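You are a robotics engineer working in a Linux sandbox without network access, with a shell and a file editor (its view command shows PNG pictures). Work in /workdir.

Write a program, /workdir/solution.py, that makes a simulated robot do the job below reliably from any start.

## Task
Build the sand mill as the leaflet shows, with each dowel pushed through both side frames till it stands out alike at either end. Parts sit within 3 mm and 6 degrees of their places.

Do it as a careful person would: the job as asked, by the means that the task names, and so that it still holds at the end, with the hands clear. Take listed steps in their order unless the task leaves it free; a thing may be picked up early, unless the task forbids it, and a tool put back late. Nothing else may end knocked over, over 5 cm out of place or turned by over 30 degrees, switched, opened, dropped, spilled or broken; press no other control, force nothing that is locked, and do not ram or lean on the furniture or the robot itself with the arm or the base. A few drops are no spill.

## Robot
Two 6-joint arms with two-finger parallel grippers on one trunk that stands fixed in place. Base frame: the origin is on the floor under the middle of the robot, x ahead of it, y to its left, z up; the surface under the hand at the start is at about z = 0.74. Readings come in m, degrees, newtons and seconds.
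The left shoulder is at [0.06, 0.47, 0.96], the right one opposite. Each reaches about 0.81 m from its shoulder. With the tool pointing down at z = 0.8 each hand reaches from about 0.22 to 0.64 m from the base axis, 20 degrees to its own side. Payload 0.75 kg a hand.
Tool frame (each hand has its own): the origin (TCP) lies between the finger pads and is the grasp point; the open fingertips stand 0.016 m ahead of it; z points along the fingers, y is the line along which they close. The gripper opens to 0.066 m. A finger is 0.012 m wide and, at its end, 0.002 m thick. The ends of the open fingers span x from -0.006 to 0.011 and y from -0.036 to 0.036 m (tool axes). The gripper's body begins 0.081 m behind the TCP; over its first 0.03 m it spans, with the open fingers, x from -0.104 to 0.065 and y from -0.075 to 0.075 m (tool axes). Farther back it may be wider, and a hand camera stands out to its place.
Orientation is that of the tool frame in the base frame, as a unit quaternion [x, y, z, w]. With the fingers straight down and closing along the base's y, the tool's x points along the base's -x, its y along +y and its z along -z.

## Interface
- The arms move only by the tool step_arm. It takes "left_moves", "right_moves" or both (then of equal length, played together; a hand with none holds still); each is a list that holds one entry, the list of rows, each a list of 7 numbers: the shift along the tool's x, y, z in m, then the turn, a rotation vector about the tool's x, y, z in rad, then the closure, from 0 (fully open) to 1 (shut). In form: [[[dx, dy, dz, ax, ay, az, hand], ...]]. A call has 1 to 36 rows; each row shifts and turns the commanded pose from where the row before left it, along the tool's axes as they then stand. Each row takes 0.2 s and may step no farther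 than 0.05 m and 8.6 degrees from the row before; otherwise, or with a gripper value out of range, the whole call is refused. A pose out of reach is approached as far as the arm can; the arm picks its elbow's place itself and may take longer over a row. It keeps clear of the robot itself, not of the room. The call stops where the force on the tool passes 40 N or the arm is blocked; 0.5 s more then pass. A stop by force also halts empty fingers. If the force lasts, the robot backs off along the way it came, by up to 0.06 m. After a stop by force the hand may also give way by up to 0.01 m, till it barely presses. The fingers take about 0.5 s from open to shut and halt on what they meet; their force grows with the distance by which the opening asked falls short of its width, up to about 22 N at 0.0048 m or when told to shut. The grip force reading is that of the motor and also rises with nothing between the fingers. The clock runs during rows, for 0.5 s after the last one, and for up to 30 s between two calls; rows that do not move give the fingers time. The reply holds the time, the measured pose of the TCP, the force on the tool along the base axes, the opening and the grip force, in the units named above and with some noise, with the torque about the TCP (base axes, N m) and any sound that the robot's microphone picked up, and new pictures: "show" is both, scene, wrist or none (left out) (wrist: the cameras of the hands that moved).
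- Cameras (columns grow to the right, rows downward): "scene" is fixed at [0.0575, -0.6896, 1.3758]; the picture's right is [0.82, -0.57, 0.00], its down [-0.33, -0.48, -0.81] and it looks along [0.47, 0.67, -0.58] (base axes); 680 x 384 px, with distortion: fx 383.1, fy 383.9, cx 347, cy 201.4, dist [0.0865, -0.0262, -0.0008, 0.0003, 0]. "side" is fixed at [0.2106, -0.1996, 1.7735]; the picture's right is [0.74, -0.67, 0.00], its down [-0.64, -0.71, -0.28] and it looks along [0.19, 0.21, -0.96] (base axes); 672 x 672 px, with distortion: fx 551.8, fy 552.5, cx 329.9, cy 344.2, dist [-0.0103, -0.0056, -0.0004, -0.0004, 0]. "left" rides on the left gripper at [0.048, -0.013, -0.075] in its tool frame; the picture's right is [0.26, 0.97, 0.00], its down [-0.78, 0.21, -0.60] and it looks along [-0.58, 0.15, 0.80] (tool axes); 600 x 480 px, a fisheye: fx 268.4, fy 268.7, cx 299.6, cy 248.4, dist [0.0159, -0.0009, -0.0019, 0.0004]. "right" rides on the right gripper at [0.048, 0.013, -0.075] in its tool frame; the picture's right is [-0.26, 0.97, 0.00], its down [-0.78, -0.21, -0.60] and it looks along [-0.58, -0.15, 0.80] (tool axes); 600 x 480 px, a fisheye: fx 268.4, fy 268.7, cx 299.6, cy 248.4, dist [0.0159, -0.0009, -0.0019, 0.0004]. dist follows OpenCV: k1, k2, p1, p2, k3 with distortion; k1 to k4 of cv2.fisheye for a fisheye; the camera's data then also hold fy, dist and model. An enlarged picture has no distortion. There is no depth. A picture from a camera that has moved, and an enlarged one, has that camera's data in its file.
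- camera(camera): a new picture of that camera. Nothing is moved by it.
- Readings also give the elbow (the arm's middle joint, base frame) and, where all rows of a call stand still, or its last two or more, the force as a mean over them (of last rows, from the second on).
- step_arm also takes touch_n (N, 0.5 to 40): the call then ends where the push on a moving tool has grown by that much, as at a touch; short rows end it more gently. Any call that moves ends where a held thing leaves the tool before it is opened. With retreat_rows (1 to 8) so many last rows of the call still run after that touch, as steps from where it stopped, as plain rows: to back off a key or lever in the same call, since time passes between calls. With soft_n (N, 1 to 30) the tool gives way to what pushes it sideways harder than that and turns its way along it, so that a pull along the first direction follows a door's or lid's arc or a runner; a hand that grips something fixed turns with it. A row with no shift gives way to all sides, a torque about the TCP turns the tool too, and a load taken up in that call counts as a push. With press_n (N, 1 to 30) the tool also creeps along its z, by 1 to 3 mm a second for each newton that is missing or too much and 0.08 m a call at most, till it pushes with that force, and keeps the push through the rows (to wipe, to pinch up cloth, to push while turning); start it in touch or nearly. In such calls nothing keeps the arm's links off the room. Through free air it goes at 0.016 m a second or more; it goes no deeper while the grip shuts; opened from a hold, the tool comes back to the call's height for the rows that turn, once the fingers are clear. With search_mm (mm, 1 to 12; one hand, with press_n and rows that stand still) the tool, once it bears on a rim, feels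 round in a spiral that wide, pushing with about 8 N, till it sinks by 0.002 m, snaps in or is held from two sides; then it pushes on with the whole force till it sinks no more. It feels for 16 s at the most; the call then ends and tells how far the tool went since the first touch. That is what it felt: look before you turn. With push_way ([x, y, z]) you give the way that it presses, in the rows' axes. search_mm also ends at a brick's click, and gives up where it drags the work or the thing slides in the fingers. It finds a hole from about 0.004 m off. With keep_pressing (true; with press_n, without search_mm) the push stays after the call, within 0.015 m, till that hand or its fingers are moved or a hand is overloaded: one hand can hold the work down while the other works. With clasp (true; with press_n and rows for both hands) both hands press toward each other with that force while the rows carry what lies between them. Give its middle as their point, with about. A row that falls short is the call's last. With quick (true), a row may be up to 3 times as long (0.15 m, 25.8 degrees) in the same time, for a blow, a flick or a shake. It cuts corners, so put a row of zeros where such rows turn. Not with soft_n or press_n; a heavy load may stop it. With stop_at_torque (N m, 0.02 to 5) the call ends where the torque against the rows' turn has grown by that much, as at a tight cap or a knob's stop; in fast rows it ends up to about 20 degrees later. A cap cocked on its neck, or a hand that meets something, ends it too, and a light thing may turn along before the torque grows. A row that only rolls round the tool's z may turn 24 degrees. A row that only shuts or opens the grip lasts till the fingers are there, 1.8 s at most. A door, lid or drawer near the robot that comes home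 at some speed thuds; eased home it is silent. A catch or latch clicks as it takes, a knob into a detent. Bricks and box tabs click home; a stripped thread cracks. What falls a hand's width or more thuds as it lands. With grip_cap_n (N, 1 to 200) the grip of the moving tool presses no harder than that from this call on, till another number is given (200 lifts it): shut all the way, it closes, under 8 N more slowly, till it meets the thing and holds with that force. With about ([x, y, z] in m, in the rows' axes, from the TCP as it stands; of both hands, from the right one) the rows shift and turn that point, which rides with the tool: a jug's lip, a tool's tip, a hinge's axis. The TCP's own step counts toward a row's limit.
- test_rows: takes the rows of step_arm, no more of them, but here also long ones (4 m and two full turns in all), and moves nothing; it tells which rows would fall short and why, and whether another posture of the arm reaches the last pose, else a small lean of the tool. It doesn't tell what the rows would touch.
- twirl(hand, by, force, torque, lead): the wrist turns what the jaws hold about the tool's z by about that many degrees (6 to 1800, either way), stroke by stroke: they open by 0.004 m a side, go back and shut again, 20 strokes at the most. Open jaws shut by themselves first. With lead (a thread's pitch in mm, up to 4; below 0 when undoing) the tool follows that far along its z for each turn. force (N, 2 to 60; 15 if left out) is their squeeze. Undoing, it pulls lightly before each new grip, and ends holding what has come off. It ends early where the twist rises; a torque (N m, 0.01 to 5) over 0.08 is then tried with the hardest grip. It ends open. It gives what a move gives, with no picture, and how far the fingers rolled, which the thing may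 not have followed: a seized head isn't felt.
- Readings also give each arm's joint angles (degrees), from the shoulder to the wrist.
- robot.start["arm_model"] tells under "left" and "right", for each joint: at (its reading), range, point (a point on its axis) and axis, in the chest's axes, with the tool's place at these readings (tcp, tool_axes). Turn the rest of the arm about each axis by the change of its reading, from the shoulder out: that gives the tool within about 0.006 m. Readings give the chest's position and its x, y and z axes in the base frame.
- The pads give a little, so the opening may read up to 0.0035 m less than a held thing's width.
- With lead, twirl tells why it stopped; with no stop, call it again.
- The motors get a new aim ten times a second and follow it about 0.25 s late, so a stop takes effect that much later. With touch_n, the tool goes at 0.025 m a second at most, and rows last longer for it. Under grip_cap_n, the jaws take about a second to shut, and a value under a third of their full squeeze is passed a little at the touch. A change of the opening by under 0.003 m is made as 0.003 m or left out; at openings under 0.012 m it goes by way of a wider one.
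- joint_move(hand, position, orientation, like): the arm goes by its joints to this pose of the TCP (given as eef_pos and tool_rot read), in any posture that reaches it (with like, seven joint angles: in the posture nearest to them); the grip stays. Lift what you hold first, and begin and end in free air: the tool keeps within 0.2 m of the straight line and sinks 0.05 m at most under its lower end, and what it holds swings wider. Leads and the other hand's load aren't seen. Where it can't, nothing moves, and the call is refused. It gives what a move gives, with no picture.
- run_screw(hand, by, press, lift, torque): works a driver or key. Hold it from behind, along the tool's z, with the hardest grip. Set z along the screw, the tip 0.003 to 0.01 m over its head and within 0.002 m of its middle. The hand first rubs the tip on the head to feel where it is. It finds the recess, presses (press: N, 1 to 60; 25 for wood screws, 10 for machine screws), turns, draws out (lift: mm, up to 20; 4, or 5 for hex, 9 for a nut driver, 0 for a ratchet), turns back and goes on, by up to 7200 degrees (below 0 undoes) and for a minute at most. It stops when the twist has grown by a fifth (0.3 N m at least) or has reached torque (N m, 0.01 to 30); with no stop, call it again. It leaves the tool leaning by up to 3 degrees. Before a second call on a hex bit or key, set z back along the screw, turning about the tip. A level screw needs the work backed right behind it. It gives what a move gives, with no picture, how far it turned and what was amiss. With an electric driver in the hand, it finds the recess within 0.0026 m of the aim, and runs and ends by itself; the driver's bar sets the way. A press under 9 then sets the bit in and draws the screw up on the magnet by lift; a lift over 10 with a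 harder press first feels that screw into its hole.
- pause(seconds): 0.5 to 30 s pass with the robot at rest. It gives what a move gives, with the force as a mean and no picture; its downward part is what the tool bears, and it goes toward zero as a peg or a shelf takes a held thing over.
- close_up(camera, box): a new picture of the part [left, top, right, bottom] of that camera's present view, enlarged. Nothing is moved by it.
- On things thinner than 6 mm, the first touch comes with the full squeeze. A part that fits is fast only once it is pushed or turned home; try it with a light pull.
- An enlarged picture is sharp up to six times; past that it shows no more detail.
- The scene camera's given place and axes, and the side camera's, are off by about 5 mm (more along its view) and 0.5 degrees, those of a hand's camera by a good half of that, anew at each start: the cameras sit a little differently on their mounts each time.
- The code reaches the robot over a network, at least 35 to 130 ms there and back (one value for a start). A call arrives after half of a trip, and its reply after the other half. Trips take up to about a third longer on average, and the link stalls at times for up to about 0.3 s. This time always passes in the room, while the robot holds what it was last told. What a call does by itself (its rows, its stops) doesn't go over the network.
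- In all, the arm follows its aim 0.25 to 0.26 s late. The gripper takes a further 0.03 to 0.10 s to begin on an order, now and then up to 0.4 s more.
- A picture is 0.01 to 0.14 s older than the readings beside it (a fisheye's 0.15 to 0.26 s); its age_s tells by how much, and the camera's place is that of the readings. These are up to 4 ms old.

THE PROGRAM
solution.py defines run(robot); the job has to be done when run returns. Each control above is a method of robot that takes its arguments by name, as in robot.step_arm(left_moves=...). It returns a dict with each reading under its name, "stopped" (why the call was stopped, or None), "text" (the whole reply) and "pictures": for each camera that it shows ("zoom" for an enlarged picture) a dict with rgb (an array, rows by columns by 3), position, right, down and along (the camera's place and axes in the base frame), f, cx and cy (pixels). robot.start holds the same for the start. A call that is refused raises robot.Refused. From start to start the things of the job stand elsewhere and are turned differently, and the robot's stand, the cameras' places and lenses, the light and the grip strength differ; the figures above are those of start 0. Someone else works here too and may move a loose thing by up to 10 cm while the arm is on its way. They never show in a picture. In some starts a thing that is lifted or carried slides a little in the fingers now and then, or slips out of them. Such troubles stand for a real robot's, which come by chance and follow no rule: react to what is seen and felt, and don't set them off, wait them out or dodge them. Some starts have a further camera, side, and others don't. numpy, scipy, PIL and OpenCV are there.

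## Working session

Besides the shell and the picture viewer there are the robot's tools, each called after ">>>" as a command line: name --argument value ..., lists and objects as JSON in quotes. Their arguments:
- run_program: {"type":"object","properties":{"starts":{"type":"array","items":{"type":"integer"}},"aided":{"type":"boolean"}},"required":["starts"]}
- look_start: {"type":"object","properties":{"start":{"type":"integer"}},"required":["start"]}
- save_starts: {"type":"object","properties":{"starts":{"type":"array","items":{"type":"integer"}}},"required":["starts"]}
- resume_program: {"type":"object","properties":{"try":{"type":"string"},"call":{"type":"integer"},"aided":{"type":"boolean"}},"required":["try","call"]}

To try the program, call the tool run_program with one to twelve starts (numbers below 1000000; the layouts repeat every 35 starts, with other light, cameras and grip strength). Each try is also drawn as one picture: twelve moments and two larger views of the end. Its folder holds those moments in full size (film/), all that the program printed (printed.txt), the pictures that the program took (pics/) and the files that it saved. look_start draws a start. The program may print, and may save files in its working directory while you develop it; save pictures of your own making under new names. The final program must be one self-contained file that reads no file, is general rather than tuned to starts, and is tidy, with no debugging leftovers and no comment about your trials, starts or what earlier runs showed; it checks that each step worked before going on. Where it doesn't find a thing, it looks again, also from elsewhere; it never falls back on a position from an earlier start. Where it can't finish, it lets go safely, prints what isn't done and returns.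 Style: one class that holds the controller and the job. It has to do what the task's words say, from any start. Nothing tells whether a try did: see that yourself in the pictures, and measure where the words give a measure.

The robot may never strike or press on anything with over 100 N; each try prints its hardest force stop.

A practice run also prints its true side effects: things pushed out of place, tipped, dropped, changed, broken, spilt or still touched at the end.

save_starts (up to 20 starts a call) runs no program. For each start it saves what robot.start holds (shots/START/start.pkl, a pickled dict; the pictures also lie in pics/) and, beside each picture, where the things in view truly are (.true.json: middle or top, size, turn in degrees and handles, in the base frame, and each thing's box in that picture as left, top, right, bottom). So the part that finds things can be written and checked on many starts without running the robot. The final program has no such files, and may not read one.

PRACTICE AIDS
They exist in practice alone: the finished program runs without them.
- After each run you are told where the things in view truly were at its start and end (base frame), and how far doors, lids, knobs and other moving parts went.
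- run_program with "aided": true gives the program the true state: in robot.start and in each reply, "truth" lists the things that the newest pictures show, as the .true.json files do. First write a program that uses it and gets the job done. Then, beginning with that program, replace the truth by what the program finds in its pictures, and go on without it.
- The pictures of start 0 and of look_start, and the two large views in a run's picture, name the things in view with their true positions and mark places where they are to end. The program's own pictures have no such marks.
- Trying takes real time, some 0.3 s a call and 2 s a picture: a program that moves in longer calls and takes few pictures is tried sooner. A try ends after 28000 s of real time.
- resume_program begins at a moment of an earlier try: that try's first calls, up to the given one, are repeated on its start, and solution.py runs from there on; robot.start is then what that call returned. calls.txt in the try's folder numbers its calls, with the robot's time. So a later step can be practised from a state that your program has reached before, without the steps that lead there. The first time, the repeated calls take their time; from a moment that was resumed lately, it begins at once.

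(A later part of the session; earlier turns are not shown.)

```bash
cd /workdir && cat src/c_vision.py src/d_holds.py
```

```text
# ---------------------------------------------------------------- pictures

# Each material's colour beside the table's, as log(red / green), log(blue / green) and log(brightness);
# then the direction in which its saturation varies, and the deviations along it, across it and in brightness.
COLOURS = np.float32([
    [0.00, 0.00, -0.05, 0, 0.03, 0.03, 0.25],
    [-0.62, -0.13, -0.27, 0, 0.16, 0.04, 0.22],
    [0.25, -0.38, -0.15, -58, 0.10, 0.04, 0.33],
    [0.29, -0.30, -0.95, -52, 0.16, 0.07, 0.38],
    [-0.18, 0.43, -0.53, -50, 0.12, 0.06, 0.22],
    [0.29, -1.25, -0.35, -86, 0.55, 0.05, 0.32],
    [1.08, -0.07, -0.80, 0, 0.42, 0.06, 0.36],
    [0.66, -0.72, -0.50, -68, 0.45, 0.09, 0.45],
    [-0.62, -0.62, -0.80, 45, 0.36, 0.10, 0.50],
    [0.12, -0.14, -0.05, -50, 0.05, 0.03, 0.30],
    [0.34, -0.49, -0.28, -60, 0.09, 0.04, 0.38]])
WHITENING = np.float32(spin(2, -COLOURS[:, 3] * DEG) / COLOURS[:, 4:, None])


def tones(rgb):
    """The three colour measures of each pixel."""
    level = np.log(cv2.GaussianBlur(rgb.astype(np.float32), (0, 0), 0.6) + 10)
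    return cv2.transform(level, np.float32([[1, -1, 0], [0, -1, 1], [0.3, 0.5, 0.2]]))


def likeness(tone, material):
    """From 0 to 1: how well these colours suit the material (one for all, or one each)."""
    off = tone - COLOURS[material, :3]
    off = np.einsum("ijk,ik->ij", WHITENING[material], off) if np.ndim(material) else off @ WHITENING[material].T
    return 1 / (1 + np.einsum("...i,...i", off, off) / 8) ** 2


def project(picture, points):
    """Pixels of points that are given in the camera's axes."""
    x, y, z = np.moveaxis(points, -1, 0)
    k = picture.get("dist")
    if picture.get("model") == "fisheye":
        side = np.maximum(np.hypot(x, y), 1e-9)
        angle = np.arctan2(side, z)
        scale = angle * np.polyval([*k[::-1], 1], angle ** 2) / side
        x, y = x * scale, y * scale
    else:
        x, y = x / np.maximum(z, 1e-3), y / np.maximum(z, 1e-3)
        if k is not None:
            r2 = np.minimum(x * x + y * y, 2)
            scale = np.polyval([k[4], k[1], k[0], 1], r2)
            x, y = (x * scale + 2 * k[2] * x * y + k[3] * (r2 + 2 * x * x),
                    y * scale + 2 * k[3] * x * y + k[2] * (r2 + 2 * y * y))
    return np.stack([x * picture["f"] + picture["cx"], y * picture.get("fy", picture["f"]) + picture["cy"]], -1)


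def rays(picture, pixels):
    """Unit directions, in the camera's axes, through these pixels."""
    flat = (np.asarray(pixels, float) - [picture["cx"], picture["cy"]]) / [picture["f"], picture.get("fy", picture["f"])]
    k = picture.get("dist")
    if picture.get("model") == "fisheye":
        angle = seen = np.linalg.norm(flat, axis=-1, keepdims=True)
        for _ in range(3):
            angle = seen / np.polyval([*k[::-1], 1], angle ** 2)
        return np.concatenate([unit(flat) * np.sin(angle), np.cos(angle)], -1)
    true = flat
    for _ in range(0 if k is None else 4):
        true = flat / np.polyval([k[4], k[1], k[0], 1], (true ** 2).sum(-1, keepdims=True))
    return unit(np.concatenate([true, np.ones_like(true[..., :1])], -1))


def in_view(picture, points, border=4):
    pixels = project(picture, points)
    size = np.array(picture["rgb"].shape[1::-1])
    ahead = points[..., 2] > 0.49 * norm(points)
    return ahead & (pixels >= border).all(-1) & (pixels < size - border).all(-1)


def hidden(points, bodies):
    """Which points (camera's axes) lie behind one of the bodies: (solids, pose, margin)."""
    behind = np.zeros(len(points), bool)
    ways = unit(points)
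    for solids, T, margin in bodies:
        eye = -T[:3, 3] @ T[:3, :3]
        for body in solids:
            middle = apply(T, body["middle"])
            along = ways @ middle
            near = np.flatnonzero((middle @ middle - along ** 2 < (body["radius"] + max(margin, 0)) ** 2) & ~behind)
            if not len(near):
                continue
            normals = body["planes"][:, :3]
            rate = points[near] @ T[:3, :3] @ normals.T
            cross = (margin - body["planes"][:, 3] - normals @ eye) / np.where(rate == 0, 1e-12, rate)
            enter = np.where(rate < 0, cross, 0).max(1)
            leave = np.where(rate >= 0, cross, 1).min(1)
            behind[near] = enter < np.minimum(leave, 1)
    return behind


def refracted(edges, eye, pane):
    """Where a wheel's edges seem to be, for an eye that looks through one of its clear discs."""
    inner, thick, radius = pane
    edges = edges[(np.abs(edges[:, 1]) < inner + thick / 4) | (edges[:, 1] * (eye[1] - edges[:, 1]) > 0)]
    side, sight = np.sign(eye[1]), unit(eye - edges[:, :3])
    cosine, depth = np.maximum(side * sight[:, 1], 1e-6), inner - side * edges[:, 1]
    crossing = edges[:, :3] + sight * (depth / cosine)[:, None]
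    through = (norm(crossing[:, ::2]) < radius) & (depth > -thick / 4) & (abs(eye[1]) > inner)
    edges[:, 1] += through * side * thick * (1 - cosine / np.sqrt(1.25 + cosine ** 2))
    return edges


def apparent_edges(form, eye):
    """A part's edge samples for an eye (in the part's axes), with the outlines of its turned faces."""
    if "pane" in form:
        return refracted(form["edges"], eye, form["pane"])
    stand = form["stand"][:3, :3]
    eye = eye @ stand / MM
    rows = [form["edges"]]
    for r0, z0, r1, z1, material in form["cones"]:
        slope = (r1 - r0) / (z1 - z0)
        cosine = (r0 + slope * (eye[2] - z0)) / max(np.hypot(eye[0], eye[1]), 1e-6)
        for s in (1, -1) if abs(cosine) < 0.98 else ():
            out, across = spin(2, np.arctan2(eye[1], eye[0]) + s * np.arccos(cosine))[:, :2].T
            normal = unit(out - slope * Z)
            front, back = (stand @ (normal - 0.2 * s * across), 6 * r0 * MM, material), (
                stand @ (normal + 0.2 * s * across), 0, material)
            line = straight_edge(stand @ (r0 * out + z0 * Z), stand @ (r1 * out + z1 * Z), front, back, 2)
            line[:, :3] *= MM
            rows.append(line)
    return np.vstack(rows)


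def marks(picture, form, T, bodies, most=500):
    """The edge samples that a part at pose T (camera's axes) shows in a picture."""
    eye = -T[:3, 3] @ T[:3, :3]
    edges = apparent_edges(form, eye)
    sight = eye - edges[:, :3]
    faces = edges[:, 6:].reshape(-1, 2, 5)
    across = unit(np.cross(edges[:, 3:6], sight))
    facing = np.einsum("ijk,ik->ij", faces[..., :3], sight) > 0
    inward = unit(np.einsum("ijk,ijk->ij", faces[..., :3], faces[:, ::-1, :3])[..., None] * faces[..., :3]
                  - faces[:, ::-1, :3])
    reach = np.einsum("ijk,ik->ij", inward, across) * faces[..., 3]
    width = np.abs(reach) * facing * picture["f"] / np.linalg.norm(sight, axis=1)[:, None]
    points = apply(T, edges[:, :3])
    smooth = facing.all(1) & (np.einsum("ij,ij->i", faces[:, 0, :3], faces[:, 1, :3]) > 0.45) & form["turned"]
    keep = np.flatnonzero((width.max(1) > 2) & ~smooth & in_view(picture, points))
    keep = keep[~hidden(points[keep], [(form["solids"], T, -0.3 * MM), *bodies])]
    if len(keep) < 16:
        return None
    keep = keep[np.linspace(0, len(keep) - 1, min(most, len(keep))).astype(int)]
    edges, faces, points, width = edges[keep], faces[keep], points[keep], width[keep]
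    index, first = np.arange(len(keep)), width.argmax(1)
    pixel = project(picture, points)
    rate = np.stack([project(picture, points + 1e-5 * axis) - pixel for axis in T[:3, :3].T], -1) / 1e-5
    along = unit(np.einsum("ijk,ik->ij", rate, edges[:, 3:6]))
    normal = np.c_[along[:, 1], -along[:, 0]]
    push = np.einsum("ij,ijk->ik", normal, rate)
    away = -np.sign(np.einsum("ij,ij->i", push, inward[keep, first]))[:, None]
    push, other = push * away, width[index, 1 - first]
    return {"point": edges[:, :3], "pixel": pixel, "normal": normal * away,
            "rate": np.c_[push, np.cross(edges[:, :3], push)],
            "inner": faces[index, first, 4].astype(int),
            "outer": np.where(other > 3, faces[index, 1 - first, 4], -1).astype(int),
            "weight": np.where((other > 0.5) & (other < 2.5), 0.4, 1.0)}


def edge_scores(picture, seen, reach):
    """Across each edge sample, pixel by pixel: how much it looks like that edge, and the exact offset."""
    normal = seen["normal"]
    steps = np.arange(-reach - 3, reach + 4)[None, :, None]
    line = seen["pixel"][:, None] + steps * normal[:, None]
    tone = sum(cv2.remap(picture["tone"], (line + k * (normal[:, ::-1] * [1, -1])[:, None]).astype(np.float32),
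                         None, cv2.INTER_LINEAR, borderMode=cv2.BORDER_REPLICATE) for k in (-1.5, 0, 1.5)) / 3
    level = np.exp(tone @ np.float32([[0.7, -0.3, -0.3], [-0.2, -0.2, 0.8], [1, 1, 1]]))
    change = np.linalg.norm(level[:, 2:] - level[:, :-2], axis=2)
    before, here, after = change[:, 1:-3], change[:, 2:-2], change[:, 3:-1]
    peak = (here >= before) & (here > after)
    offset = np.arange(-reach, reach + 1) + peak * (after - before) / np.maximum(2 * (2 * here - before - after), 1e-6)
    row, at = np.nonzero(peak & (here > 0.02))
    inner = likeness((tone[row, at + 1] + tone[row, at]) / 2, seen["inner"][row])
    outside = (tone[row, at + 5] + tone[row, at + 6]) / 2
    outer = np.where(seen["outer"][row] >= 0, likeness(outside, seen["outer"][row]), 0.6)
    contrast = (here[row, at] / np.linalg.norm(level[row, at + 3], axis=1)) ** 2
    score = np.zeros(here.shape, np.float32)
    score[row, at] = contrast / (contrast + 0.06 ** 2) * np.minimum(2 * inner, 1) * np.minimum(0.15 + 1.7 * outer, 1)
    return score, offset


def soften(score, width):
    """Lets each peak reach sideways, falling off over about that many pixels."""
    soft = score.copy()
    for k in range(1, min(int(2 * width) + 1, score.shape[1])):
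        fall = np.float32(np.exp(-0.5 * (k / width) ** 2))
        np.maximum(soft[:, k:], score[:, :-k] * fall, out=soft[:, k:])
        np.maximum(soft[:, :-k], score[:, k:] * fall, out=soft[:, :-k])
    return soft


def best_step(seen, score, root, dice):
    """The small motion, drawn from the spread root @ root.T, that lays most samples on edges."""
    reach = score.shape[1] // 2
    rate = (seen["rate"] @ root).astype(np.float32)
    rows = np.arange(len(rate)) * score.shape[1]
    leverage = np.einsum("ij,ji->i", rate, np.linalg.solve(rate.T @ rate + 30 * np.eye(6), rate.T))
    weight = np.minimum(1 + leverage / leverage.mean(), 8)
    mean, scatter = np.zeros(6), 1.3 * np.eye(6)
    for count in (900, 400, 300, 300):
        tries = mean + dice.standard_normal((count, 6)) @ scatter.T
        tries[0] = mean
        width = np.clip(0.2 * np.linalg.norm(rate @ scatter, axis=1).mean(), 1.0, 6.0)
        at = np.clip(np.rint(tries.astype(np.float32) @ rate.T) + reach, 0, 2 * reach).astype(np.int32)
        merit = soften(score, width).ravel()[at + rows] @ (weight / weight.sum()) - 0.002 * (tries ** 2).sum(1)
        elite = tries[np.argsort(-merit)[:16]]
        mean = elite[0]
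        scatter = np.linalg.cholesky(0.5 * np.cov(elite.T) + 0.04 * scatter @ scatter.T)
    return root @ mean


def fit(picture, form, T, doubt, bodies=(), seed=0, rounds=3):
    """Lays a part onto a picture, from a guess T (camera's axes) with covariance doubt (part's axes).

    Gives the pose, its squared distance from the guess in deviations, the share of edge samples that were found
    (of all, and of those that fix the worst-found direction), their number and middle, and what they alone say
    about a small motion from that pose (information matrix and vector).
    Blur may shift all edges outward or inward alike; that shift is fitted too."""
    dice = np.random.default_rng(seed)
    guess, prior = T, np.linalg.inv(doubt)
    root = np.linalg.cholesky(doubt)
    for turn in range(rounds):
        seen = marks(picture, form, T, bodies, 250 if turn < rounds - 1 else 600)
        if seen is None:
            return None
        sway = np.linalg.norm(seen["rate"] @ root, axis=1)
        reach = int(np.clip(3 * np.percentile(sway, 80) + 3, 5, 110))
        score, offset = edge_scores(picture, seen, reach)
        step = best_step(seen, score, root, dice) if reach > 6 else np.zeros(6)
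        rate, index, drift, bias = seen["rate"], np.arange(len(score)), log(inv(guess) @ T), 0.0
        for width in (2.5, 1.8, 1.3, 1.0, 0.8, 0.7):
            miss = offset - bias - (rate @ step)[:, None]
            pull = score * np.exp(-0.5 * np.minimum((miss / width) ** 2, 50))
            at = pull.argmax(1)
            weight = pull[index, at] * seen["weight"]
            weight = weight / (0.5 ** 2 * max(1, weight.sum() / 40))
            common = weight / (weight.sum() + 1 / 0.3 ** 2)
            weighted = (rate - common @ rate).T * weight
            matrix, vector = weighted @ rate, weighted @ offset[index, at]
            step = np.linalg.solve(matrix + prior, vector - prior @ drift)
            bias = common @ (offset[index, at] - rate @ step)
        T = T @ exp(step)
        root = np.linalg.cholesky(np.linalg.inv(prior + matrix * 0.003 * 20 ** turn))
    found = score[index, at] * (np.abs(offset[index, at] - bias - rate @ step) < 1.2)
    drift = log(inv(guess) @ T)
    hoped, got = ((rate.T * w * seen["weight"]) @ rate + np.linalg.inv(spread(0.7, 1.5)) for w in (1, found))
    return {"pose": T, "surprise": drift @ prior @ drift, "share": np.average(found, weights=seen["weight"]),
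            "weakest": np.linalg.eigvals(np.linalg.solve(hoped, got)).real.min(), "count": len(found),
            "middle": seen["point"].mean(0), "matrix": matrix, "vector": vector - matrix @ step, "jolted": False}


def refit(picture, form, T, doubt, jolt, bodies):
    """Like fit; where the result is poor, it looks farther afield and takes what is clearly better."""
    def merit(found):
        return found["share"] + 0.5 * found["weakest"] - min(found["surprise"], 60) / 150

    near = fit(picture, form, T, doubt, bodies)
    if near is None or (near["share"] > 0.6 and near["weakest"] > 0.35 and near["surprise"] < 25):
        return near
    far = max(filter(None, (fit(picture, form, T, doubt + jolt, bodies, seed) for seed in range(3))), key=merit, default=near)
    margin = 0.06 + 1.2 / np.sqrt(min(near["count"], far["count"])) * (near["surprise"] < 25)
    return dict(far, jolted=True) if far["share"] > 0.5 and merit(far) > merit(near) + margin else near


def table_tone(picture, tone, camera):
    """The commonest colour among the pixels that look onto the table, the dark gripper aside."""
    grid = np.stack(np.meshgrid(np.linspace(0.27, 0.65, 60), np.linspace(-0.5, 0.5, 120), TABLE_TOP), -1).reshape(-1, 3)
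    points = apply(inv(camera), grid)
    column, row = project(picture, points[in_view(picture, points)]).T.astype(int)
    samples = tone[row, column]
    samples = samples[samples[:, 2] > np.percentile(samples[:, 2], 90) - 0.6]
    some = samples[::max(1, len(samples) // 200)]
    close = norm((samples - some[:, None]) / [0.04, 0.04, 0.15]) < 1
    return samples[close[close.sum(1).argmax()]].mean(0)


# ---------------------------------------------------------------- ways to hold the parts

ALL_ROUND = range(-165, 181, 15)
SLACK = 14


def pinches(points, closing, way, width, bite, tilts, cost=0.0, rolls=(0, 180)):
    """Holds that close along an axis on one of these points. The fingers come along the given way, or
    tilted about that axis, and their tips reach past the point by the bite."""
    axes = pose(turn=np.column_stack([np.cross(closing, way), closing, way]))
    pad = np.array([3.5, 0, 16 - bite])
    return [(shift(*point) @ axes @ about(1, tilt) @ about(2, roll) @ shift(*-pad), width, pad * MM, cost)
            for point in points for tilt in tilts for roll in rolls]


def hold_set(kind, holds, axis=None, flip=None):
    """Keeps the holds in which the hand is clear of the part. A round part has an axis; flip is an axis
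    about which half a turn leaves the part as it was."""
    own = boxes_of([(SHAPES[kind], np.eye(4))])
    kept = []
    for hold in holds:
        balls = hand_balls("left", min(hold[1] + SLACK, FULL_OPENING))
        if (box_gaps(apply(hold[0], balls[:, :3]), own) - balls[:, 3]).min() > 1.5 * MM:
            kept.append(hold)
    return dict(zip(("tool", "width", "pad", "cost"), map(np.array, zip(*kept))), axis=axis, flip=flip)


def symmetries(kind, step=10):
    holds = HOLDS[kind]
    turns = np.eye(4)[None] if holds["axis"] is None else about(holds["axis"], np.arange(0, 360, step))
    return turns if holds["flip"] is None else np.concatenate([turns, turns @ about(holds["flip"], 180)])


def wheel_holds(kind):
    return hold_set(kind, pinches([(0, 0, 22)], Y, -Z, 38, 6, [0], rolls=[0])
                    + pinches([(0, -16, 0)], X, Y, 56, 8, (0, 20, 40), 1), axis=1, flip=2)


def cup_holds(kind, height, bite):
    return hold_set(kind, pinches([(0, 0, height)], X, -Z, 54, bite, range(0, 181, 15)), axis=2)


# The dowel's first hold is the one that it is pushed in with: at its very end, the camera facing its tip.
HOLDS = {
    "base": hold_set("base", pinches([(0, 37.8, -5)], Y, -Z, 36.4, 4, range(-45, 46, 15))
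                     + pinches([(-25, 37.8, -5), (25, 37.8, -5)], Y, -Z, 36.4, 4, range(-45, 46, 15), 1.5)
                     + pinches([(78.3, 0, -5)], X, -Z, 47.4, 4, range(-45, 46, 15), 1.5), flip=2),
    "tray": hold_set("tray", pinches([(0, 0, 21)], Y, -Z, 38, 5, range(-60, 61, 15))
                     + pinches([(-32, 0, 21), (32, 0, 21)], Y, -Z, 38, 5, range(-60, 61, 30), 1)
                     + pinches([(52.7, 0, 23)], X, -Z, 2.6, 5, range(-45, 46, 15), 2)
                     + pinches([(-32, 0, 8), (32, 0, 8)], Y, Z, 38, 5, (-30, 0, 30), 1)
                     + pinches([(-32, 16, 13.5), (32, 16, 13.5)], Z, -Y, 27, 5, (-30, 0, 30), 1), flip=2),
    "frame": hold_set("frame", pinches([(-10, 0, 96)], Y, -Z, 6, 8, range(-30, 46, 15))
                      + pinches([(-42, 0, 96), (10, 0, 58)], Y, -Z, 6, 8, range(-30, 46, 15), 1)
                      + pinches([(-74, 0, 120), (74, 0, 120), (-74, 0, 60), (74, 0, 60)], Y, -Z, 6, 8, range(-90, 91, 45), 2)
                      + [hold for way in (Y, -Y) for hold in pinches([(5, 0, 51.5)], Z, way, 31, 1.5, (-20, 0, 20), 1)
                         + pinches([(74, 0, 90)], X, way, 32, 1.5, (-20, 0, 20), 2)]),
    "deck": hold_set("deck", pinches([(0, 0, 3)], Y, -Z, 54, 6, range(-45, 46, 15))
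                     + pinches([(-25, 0, 3), (25, 0, 3)], Y, -Z, 54, 6, range(-45, 46, 15), 1)
                     + pinches([(-14, 22, 3), (-14, -22, 3)], Y, -Z, 10.5, 4, (-20, 0, 20), 2)
                     + [hold for way in (Z, -Z) for hold in
                        pinches([(-28, 0, 3), (0, 0, 3), (28, 0, 3)], Y, way, 54, 1.5, (0,), 2)]),
    "dowel": hold_set("dowel", pinches([(0, -40.5, 0)], X, -Z, 10, 6.5, [57], rolls=[0])
                      + pinches([(0, 12, 0)], X, -Z, 10, 5, range(-30, 31, 15), 0.3)
                      + pinches([(0, 40, 0)], X, -Z, 10, 5, range(-30, 31, 15), 0.6)
                      + pinches([(0, 25, 0)], X, -Z, 10, 3, range(-30, 31, 15), 1), axis=1, flip=2),
    "yellow": wheel_holds("yellow"), "red": wheel_holds("red"),
    "hopper": cup_holds("hopper", 36, 6), "sieve": cup_holds("sieve", 14, 4)}
# The pose of the tool whose shut fingertips touch the middle of a dowel's end.
FINGERTIP = shift(y=-48) @ pose(turn=HOLDS["dowel"]["tool"][0, :3, :3]) @ shift(-8, 0, -16)
```

```bash
cd /workdir && cat src/d_arm.py src/e_core.py
```

```text
# ---------------------------------------------------------------- the arms

HANDS = ("left", "right")
OTHER = {"left": "right", "right": "left"}
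SIDE = {"left": 1, "right": -1}
JOINT_SIGNS = {"left": np.array([-1, 1, 1, -1, 1, -1]), "right": np.ones(6)}
# The range that is used: inside the stops, and clear of a straight elbow and a straight wrist.
JOINT_LOW = np.array([-170, -99, 22, -170, 15, -170]) * DEG
JOINT_HIGH = np.array([170, 66, 170, 170, 121, 170]) * DEG
UPPER_ARM, FOREARM, HAND = np.array([0.05955, 0, 0.3]), 0.3, 0.1997
FULL_OPENING = 66
COMPLIANCE = np.array([0.2, 0.165, 0.143, 0.5, 0.5, 0.5]) * DEG


def chain(q):
    """Each joint's axes, the elbow, the wrist and the tool's pose, all seen from the shoulder."""
    turns = [spin(2, q[..., 0])]
    for joint, axis in enumerate((1, 1, 2, 1, 2), 1):
        turns.append(turns[-1] @ spin(axis, q[..., joint]))
    elbow = turns[1] @ UPPER_ARM
    wrist = elbow + FOREARM * turns[2][..., 2]
    return turns, elbow, wrist, pose(wrist + HAND * turns[5][..., 2], turns[5])


def forward(q):
    return chain(q)[3]


def jacobian(q):
    """How the tool moves, in its own axes, with each joint."""
    turns, elbow, wrist, T = chain(q)
    axes = np.array([turn[:, axis] for turn, axis in zip(turns, (2, 1, 1, 2, 1, 2))])
    levers = T[:3, 3] - np.array([0 * elbow, 0 * elbow, elbow, wrist, wrist, wrist])
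    return np.c_[np.cross(axes, levers) @ T[:3, :3], axes @ T[:3, :3]].T


def backward(T):
    """The posture for a pose of the tool; not a number where the arm is too short."""
    wrist = T[..., :3, 3] - HAND * T[..., :3, 2]
    upper, kink = norm(UPPER_ARM), np.arctan2(UPPER_ARM[0], UPPER_ARM[2])
    cosine = (norm(wrist) ** 2 - upper ** 2 - FOREARM ** 2) / (2 * upper * FOREARM)
    bend = np.arccos(np.where(np.abs(cosine) < 1, cosine, np.nan))
    waist = np.arctan2(wrist[..., 1], wrist[..., 0])
    shoulder = (np.arctan2(norm(wrist[..., :2]), wrist[..., 2]) - kink
                - np.arctan2(FOREARM * np.sin(bend), upper + FOREARM * np.cos(bend)))
    M = spin(1, -shoulder - bend - kink) @ spin(2, -waist) @ T[..., :3, :3]
    return np.stack([waist, shoulder, bend + kink, np.arctan2(M[..., 1, 2], M[..., 0, 2]),
                     np.arccos(np.clip(M[..., 2, 2], -1, 1)), np.arctan2(M[..., 2, 1], -M[..., 2, 0])], -1)


def strain(q):
    """A cost that grows toward the ends of the joints' range; infinite beyond them."""
    room = np.nan_to_num(np.minimum(q - JOINT_LOW, JOINT_HIGH - q), nan=-1)
    near = np.maximum(1 - room / (np.array([20, 12, 25, 25, 20, 25]) * DEG), 0)
    return np.where(room.min(-1) < 0, np.inf, (near ** 2).sum(-1))


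def aims_for(q, way):
    """The poses to ask for, so that the soft joints, which sag and stick, come to these postures going that way."""
    turns, elbow, wrist, T = chain(q)
    weights = ((elbow / 2, 7.8, 2), ((elbow + wrist) / 2, 6.9, 4), (0.55 * wrist + 0.45 * T[..., :3, 3], 7.8, 6))
    torque = np.zeros(q.shape)
    for joint, (axis, pivot) in enumerate(((1, 0), (1, elbow), (2, wrist), (1, wrist)), 1):
        for place, weight, joints in weights:
            if joint < joints:
                torque[..., joint] -= weight * np.cross(turns[joint][..., axis], place - pivot)[..., 2]
    friction = (np.abs(torque) * [0, 0.118, 0.11, 0, 0, 0] + [0.16, 0.03, 0.03, 0.13, 0.2, 0.12]) * DEG
    return forward(q - torque * COMPLIANCE + way * friction)


def finger_section(depth):
    """Across a finger, that many millimetres behind its tip: x from and to, y from and to."""
    half, middle = np.interp(depth, (0, 66, 74), (5.5, 27.5, 19)), np.interp(depth, (0, 66), (3.5, 0.5))
    return middle - half, middle + half, 0.1 * min(depth, 66), np.interp(depth, (0, 49, 66), (2, 23.6, 25.5))


def finger_balls():
    balls = []
    for depth in (1.5, 5, 10, 16, 24, 34, 46, 60, 76):
        x0, x1, y0, y1 = finger_section(depth)
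        radius = (y1 - y0) / 2
        count = 1 + int(np.ceil((x1 - x0 - 2 * radius) / (radius + 4)))
        balls += [(x, y0 + radius, 16 - depth, radius) for x in np.linspace(x0 + radius, x1 - radius, count)]
    return np.array(balls)


def finger_shape(sign):
    depths = (0, 20, 49, 66, 88)
    return shape([], [np.vstack([block(*finger_section(d), 16 - d, 16 - d) for d in ends]) * [1, sign, 1]
                      for ends in zip(depths, depths[1:])])


def palm_shape(sign):
    return shape([], [block(-20, 20, -75, 75, -100, -73), block(47, 66, -10 - 13 * sign, 10 - 13 * sign, -95, -75),
                      block(-104, -55, -21, 21, -133, -90), block(-55, 0, -15, 15, -135, -105),
                      block(-30, 30, -32, 32, -220, -100)])


FINGER_BALLS = finger_balls()
FINGERS = {sign: finger_shape(sign) for sign in (1, -1)}
PALMS = {hand: palm_shape(SIDE[hand]) for hand in HANDS}
LINK = shape([], [block(-30, 45, -35, 35, -20, 300)])
FURNITURE = shape([], [block(100, 1100, -900, 900, 700, 740), block(-200, 172, -620, 620, 770, 835),
                       block(-40, 140, 380, 560, 835, 1000), block(-40, 140, -560, -380, 835, 1000)])


def hand_balls(hand, opening):
    """Balls (x, y, z, radius; tool axes, metres) that fill the gripper, opened that many millimetres."""
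    finger = FINGER_BALLS + [0, opening / 2, 0, 0]
    palm = [(x, y, -87, 16) for x in (-7, 7) for y in np.linspace(-62, 62, 7)]
    palm += [(x, y, z, 14) for x in (-91, -68) for y in (-9, 9) for z in (-103, -120)]
    palm += [(56, -13 * SIDE[hand], -85, 16), (33, 0, -88, 9), (-40, 0, -122, 17)]
    palm += [(0, 0, z, 36) for z in (-128, -165, -200)]
    return np.vstack([finger, finger * [1, -1, 1, 1], palm]) * MM


def box_gaps(points, boxes):
    """The distance of each point from the nearest of the boxes (negative inside)."""
    poses, sizes = boxes
    flat = points.reshape(-1, 3).astype(np.float32)
    low, high = flat.min(0), flat.max(0)
    reach = (np.abs(poses[:, :3, :3]) @ sizes[:, :3, None])[..., 0] + 0.08
    near = ((poses[:, :3, 3] + reach > low) & (poses[:, :3, 3] - reach < high)).all(1)
    gaps = np.full(len(flat), 0.08, np.float32)
    for back, (a, b, c, radius) in zip(inv(poses[near]).astype(np.float32), sizes[near].astype(np.float32)):
        x, y, z = np.abs(back[:3, :3] @ flat.T + back[:3, 3:])
        x, y, z = x - (a - radius), y - (b - radius), z - c
        side = np.hypot(np.maximum(x, 0), np.maximum(y, 0)) + np.minimum(np.maximum(x, y), 0) - radius
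        np.minimum(gaps, np.hypot(np.maximum(side, 0), np.maximum(z, 0)) + np.minimum(np.maximum(side, z), 0), gaps)
    return gaps.reshape(points.shape[:-1])


def boxes_of(shapes):
    return np.concatenate([T @ form["boxes"] for form, T in shapes]), np.concatenate([form["sizes"] for form, _ in shapes])


def hand_shapes(hand, tool, opening):
    return [*((FINGERS[s], tool @ shift(y=s * opening / 2)) for s in (1, -1)), (PALMS[hand], tool)]


def pace(path, speed=1.0):
    """The running length of a path of postures, in rows at that share of the full speed."""
    T = forward(path)
    steps = np.maximum(norm(np.diff(T[:, :3, 3], axis=0)) / 0.036, np.abs(np.diff(path, axis=0)).max(1) / (8 * DEG))
    steps = np.maximum(steps, norm(log(inv(T[:-1]) @ T[1:])[:, 3:]) / (7 * DEG))
    return np.r_[0, np.cumsum(steps)] / speed


def resample(path, lengths, at):
    return np.stack([np.interp(at, lengths, joint) for joint in path.T], -1)


def between(a, b, count):
    return a + np.linspace(0, 1, count)[:, None] * (b - a)


def straight(A, B, count):
    """Poses along the straight line from A to B."""
    share = np.linspace(0, 1, count)[:, None]
    turn = Rotation.from_rotvec(share * log(inv(A) @ B)[3:]).as_matrix()
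    return pose(A[:3, 3] + share * (B - A)[:3, 3], A[:3, :3] @ turn)


def pointing(azimuth, tilt, roll):
    """The tool leaning from straight down toward an azimuth; at roll 0 its camera is on the upper side."""
    return about(2, azimuth) @ about(1, -np.asarray(tilt)) @ about(0, 180) @ about(2, roll)


def backing(tool, line):
    """The vector along that line which leads back from the tool."""
    return line * -np.sign(tool[..., :3, 2] @ line)[..., None]


# ---------------------------------------------------------------- the controller and the job

MODEL_ERROR = spread(0.15, 0.12)
CLEARANCE, LIFT = 22 * MM, 30 * MM


class Setback(Exception):
    """A step didn't go as planned."""


class SandMill:
    def __init__(self, robot):
        self.robot = robot
        self.dice = np.random.default_rng(0)
        self.parent, self.local, self.block, self.kind = {}, {}, {}, {}
        self.cover = np.zeros((0, 0))
        self.q, self.opening, self.offsets = {}, {}, {}
        self.aim, self.closure, self.resting = {}, {}, {}
        self.shoulder, self.table_tone, self.lens = {}, {}, {}
        self.frames, self.fitted = [], {}
        start = robot.start
        for hand in HANDS:
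            picture = start["pictures"][hand]
            axes = Rotation.from_matrix(np.array([picture[k] for k in ("right", "down", "along")]).T).as_matrix()
            shoulder = np.add(start["chest position"], start["arm_model"][hand]["point"][1])
            self.shoulder[hand], self.offsets[hand], self.lens[hand] = shoulder, np.zeros(6), picture
            self.add(hand + " stand", None, pose(shoulder), spread(4, 0.4))
            self.add(hand + " arm", hand + " stand", np.eye(4), np.diag(([0.5, 0.5, 0.5, 2, 1.5, 2] * np.array(DEG)) ** 2))
            self.add(hand, hand + " arm", np.eye(4), spread(0.35, 0.1))
            self.q[hand] = self.posture(start, hand)
            mount = inv(pose(shoulder) @ forward(self.q[hand])) @ pose(picture["position"], axes)
            self.add(hand + " camera", hand, mount, spread((2.5, 2.5, 3.5), 0.35))
            self.aim[hand], self.closure[hand], self.resting[hand] = None, 0.0, True
        self.take(start)

    # ------------------------------------------------------------ what is known
    # Stands, arms, hands, cameras and parts form a tree of poses. Each has six numbers in the filter:
    # a small motion in its own axes or, for an arm, the errors of its six joints.

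    def add(self, name, parent, T, doubt, kind=None):
        if name not in self.block:
            self.block[name] = slice(len(self.cover), len(self.cover) + 6)
            self.cover = np.pad(self.cover, (0, 6))
        block = self.block[name]
        self.cover[block], self.cover[:, block] = 0, 0
        self.cover[block, block] = doubt
        self.parent[name], self.local[name] = parent, T
        if kind:
            self.kind[name] = kind

    def place(self, name):
        return np.eye(4) if name is None else self.place(self.parent[name]) @ self.local[name]

    def rates(self, name, seen_from=None):
        """How the pose of one thing, seen from another, changes with the numbers in the filter."""
        if name is None:
            return np.zeros((6, len(self.cover)))
        rates = adjoint(inv(self.local[name])) @ self.rates(self.parent[name])
        rates[:, self.block[name]] = jacobian(self.q[name[:-4]]) if name.endswith(" arm") else np.eye(6)
        if seen_from:
            rates -= adjoint(inv(self.place(name)) @ self.place(seen_from)) @ self.rates(seen_from)
        return rates

    def doubt(self, name, seen_from=None):
        rates = self.rates(name, seen_from)
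        return rates @ self.cover @ rates.T

    def loosen(self, name, doubt):
        self.cover[self.block[name], self.block[name]] += doubt

    def learn(self, rates, matrix, vector):
        """Takes in a measurement, given as an information matrix and vector."""
        across = self.cover @ rates.T
        gain = across @ np.linalg.inv(np.eye(len(rates)) + matrix @ rates @ across)
        self.cover = self.cover - gain @ matrix @ across.T
        self.cover = (self.cover + self.cover.T) / 2
        change = gain @ vector
        for name, block in self.block.items():
            if name.endswith(" arm"):
                self.offsets[name[:-4]] += change[block]
                self.local[name] = forward(self.q[name[:-4]] + self.offsets[name[:-4]])
            else:
                self.local[name] = self.local[name] @ exp(change[block])

    def attach(self, name, parent):
        """From now on the part moves with that parent."""
        change = np.eye(len(self.cover))
        change[self.block[name]] = self.rates(name, parent)
        self.local[name], self.parent[name] = inv(self.place(parent)) @ self.place(name), parent
        self.cover = change @ self.cover @ change.T

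    def held(self, hand):
        return next((name for name in self.kind if self.parent[name] == hand), None)

    def carried_by(self, name, carrier):
        return name is not None and (name == carrier or self.carried_by(self.parent[name], carrier))

    def posture(self, reply, hand):
        """The joint angles, made finer with the reading of the tool's pose."""
        q = np.delete(reply[hand + "_joint angles"], 2) * JOINT_SIGNS[hand] * DEG
        read = pose(reply[hand + "_eef_pos"] - self.shoulder[hand],
                    Rotation.from_quat(reply[hand + "_tool_rot"]).as_matrix())
        rates = jacobian(q)
        weighted = rates.T @ np.linalg.inv(spread(0.1, 0.04))
        return q + np.linalg.solve(weighted @ rates + np.eye(6) / (0.035 * DEG) ** 2,
                                   weighted @ log(inv(forward(q)) @ read))

    def take(self, reply):
        """Takes in the readings. What is left of an arm's error fades as the arm moves on."""
        self.reply = reply
        for hand in HANDS:
            q, block = self.posture(reply, hand), self.block[hand]
            keep = np.exp(-np.abs(q - self.q[hand]).sum() / 0.8)
            self.cover[block] *= keep
            self.cover[:, block] *= keep
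            self.loosen(hand, (1 - keep ** 2) * spread(0.35, 0.1) + spread(0.05, 0.015))
            self.local[hand] = exp(keep * log(self.local[hand]))
            self.local[hand + " arm"] = forward(q + self.offsets[hand])
            self.q[hand], self.opening[hand] = q, reply[hand + "_opening"] / MM

    def joints(self, hand, T):
        """The joint readings at which the tool truly has that pose."""
        return backward(inv(self.place(hand + " stand")) @ T @ inv(self.local[hand])) - self.offsets[hand]

    def tool(self, hand, q):
        return self.place(hand + " stand") @ forward(q + self.offsets[hand]) @ self.local[hand]

    # ------------------------------------------------------------ moving the arms

    def anchor(self, hand):
        """Sets the commanded pose anew where it isn't known, at the place where the arm is."""
        aim = aims_for(self.q[hand], 0)
        self.take(self.robot.joint_move(hand=hand, position=(aim[:3, 3] + self.shoulder[hand]).tolist(),
                                        orientation=Rotation.from_matrix(aim[:3, :3]).as_quat().tolist()))
        self.aim[hand], self.resting[hand] = aim, True

    def send(self, aims, **options):
        """Plays poses for one or both hands. An arm that has none is asked to stay where it is."""
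        count = max(len(poses) for poses in aims.values())
        moves = {}
        for hand in HANDS:
            if hand not in aims and self.resting[hand]:
                continue
            if self.aim[hand] is None:
                self.anchor(hand)
            poses = aims[hand] if hand in aims else aims_for(self.q[hand][None], 0)
            poses = np.concatenate([self.aim[hand][None], poses, np.repeat(poses[-1:], count - len(poses), 0)])
            moves[hand + "_moves"] = [np.c_[log(inv(poses[:-1]) @ poses[1:]), [self.closure[hand]] * count].tolist()]
            self.aim[hand], self.resting[hand] = poses[-1], hand not in aims
        self.take(self.robot.step_arm(**moves, **options))
        if self.reply["stopped"]:
            self.aim = dict.fromkeys(HANDS)
            self.resting = dict.fromkeys(HANDS, True)
            raise Setback(f"the arm stopped: {self.reply['stopped']}")

    def follow(self, hand, path, speed=1.0, free=True):
        """Runs from the present posture along a path of postures, starting and ending softly.
        Where the tool comes to rest in free air tells how far off the commanded pose is."""
        path = np.vstack([self.q[hand], path])
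        lengths = pace(path, speed)
        if lengths[-1] > 30:
            path = resample(path, lengths, np.linspace(0, lengths[-1], 81))
            self.follow(hand, path[1:41], speed, free)
            return self.follow(hand, path[41:], speed, free)
        ramp = 1 + int(np.ceil(min(2.5, np.sqrt(lengths[-1]))))
        rate = np.convolve(np.ones(int(np.ceil(lengths[-1] + 1e-6))), np.ones(ramp))
        rows = resample(path, lengths, np.r_[0, np.cumsum(rate)] / rate.sum() * lengths[-1])
        way = np.clip(np.diff(rows, axis=0) * (rate.sum() / rate)[:, None] / (0.08 * DEG), -1, 1)
        self.send({hand: aims_for(rows[1:], way)[[*range(len(way)), -1]]})
        miss = log(inv(forward(path[-1])) @ forward(self.q[hand]))
        if free and (norm(miss[:3]) > 8 * MM or norm(miss[3:]) > 3 * DEG):
            self.aim[hand] = None
            raise Setback(f"the {hand} arm fell short")
        if free:
            limit = np.repeat([2 * MM, 0.4 * DEG], 3)
            self.aim[hand] = self.aim[hand] @ exp(0.4 * np.clip(miss, -limit, limit))

    def line(self, hand, T, speed=1.0, free=True):
        path = self.joints(hand, straight(self.place(hand), T, 12))
        if not np.isfinite(path).all() or np.abs(np.diff(path, axis=0)).max() > 25 * DEG:
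            raise Setback("a straight move leads out of reach")
        self.follow(hand, path[1:], speed, free)

    def trim(self, hand, T, mm=1.2, speed=0.3):
        """A short move through free air, repeated while the tool comes to rest farther off than that."""
        for _ in range(4):
            if norm((self.place(hand) - T)[:3, 3]) > mm * MM or norm(log(inv(T) @ self.place(hand))[3:]) > mm * DEG:
                self.line(hand, T, speed)

    def set_opening(self, hand, opening, rows=2):
        """Stands still with the fingers that many millimetres apart (None: as they are)."""
        if opening is not None:
            self.closure[hand] = float(np.clip(1 - opening / FULL_OPENING, 0, 1))
        self.send({hand: np.repeat(aims_for(self.q[hand][None], 0), rows, 0)})
        self.resting[hand] = True

    def play(self, paths):
        """Runs one or both hands through a few poses that lie close together, one a row."""
        aims = {}
        for hand, tools in paths.items():
            q = np.vstack([self.q[hand], self.joints(hand, tools)])
            if not np.abs(np.diff(q, axis=0)).max() < 6 * DEG:
                raise Setback("a small move leads out of reach")
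            aims[hand] = aims_for(q[1:], np.clip(np.diff(q, axis=0) / (0.05 * DEG), -1, 1))[[*range(len(tools)), -1]]
        self.send(aims)

    def limit_grip(self, hand, newtons):
        """Held lightly, a part can turn between the pads and follow the hole that it is pushed into."""
        if not self.resting[OTHER[hand]]:
            self.set_opening(OTHER[hand], None, 1)
        self.send({hand: np.repeat(aims_for(self.q[hand][None], 0), 2, 0)}, grip_cap_n=newtons)

    def press(self, hand, force):
        """Leans on what the tool touches with that force (base axes), and eases off again."""
        q = self.q[hand]
        lean = COMPLIANCE * (jacobian(q)[:3].T @ (force @ self.place(hand)[:3, :3]))
        share = np.array([0.2, 0.4, 0.6, 0.8, 1, 1, 1])[:, None]
        self.send({hand: aims_for(q + share * lean, np.clip(lean / (0.3 * DEG), -1, 1))})
        self.set_opening(hand, None)
```

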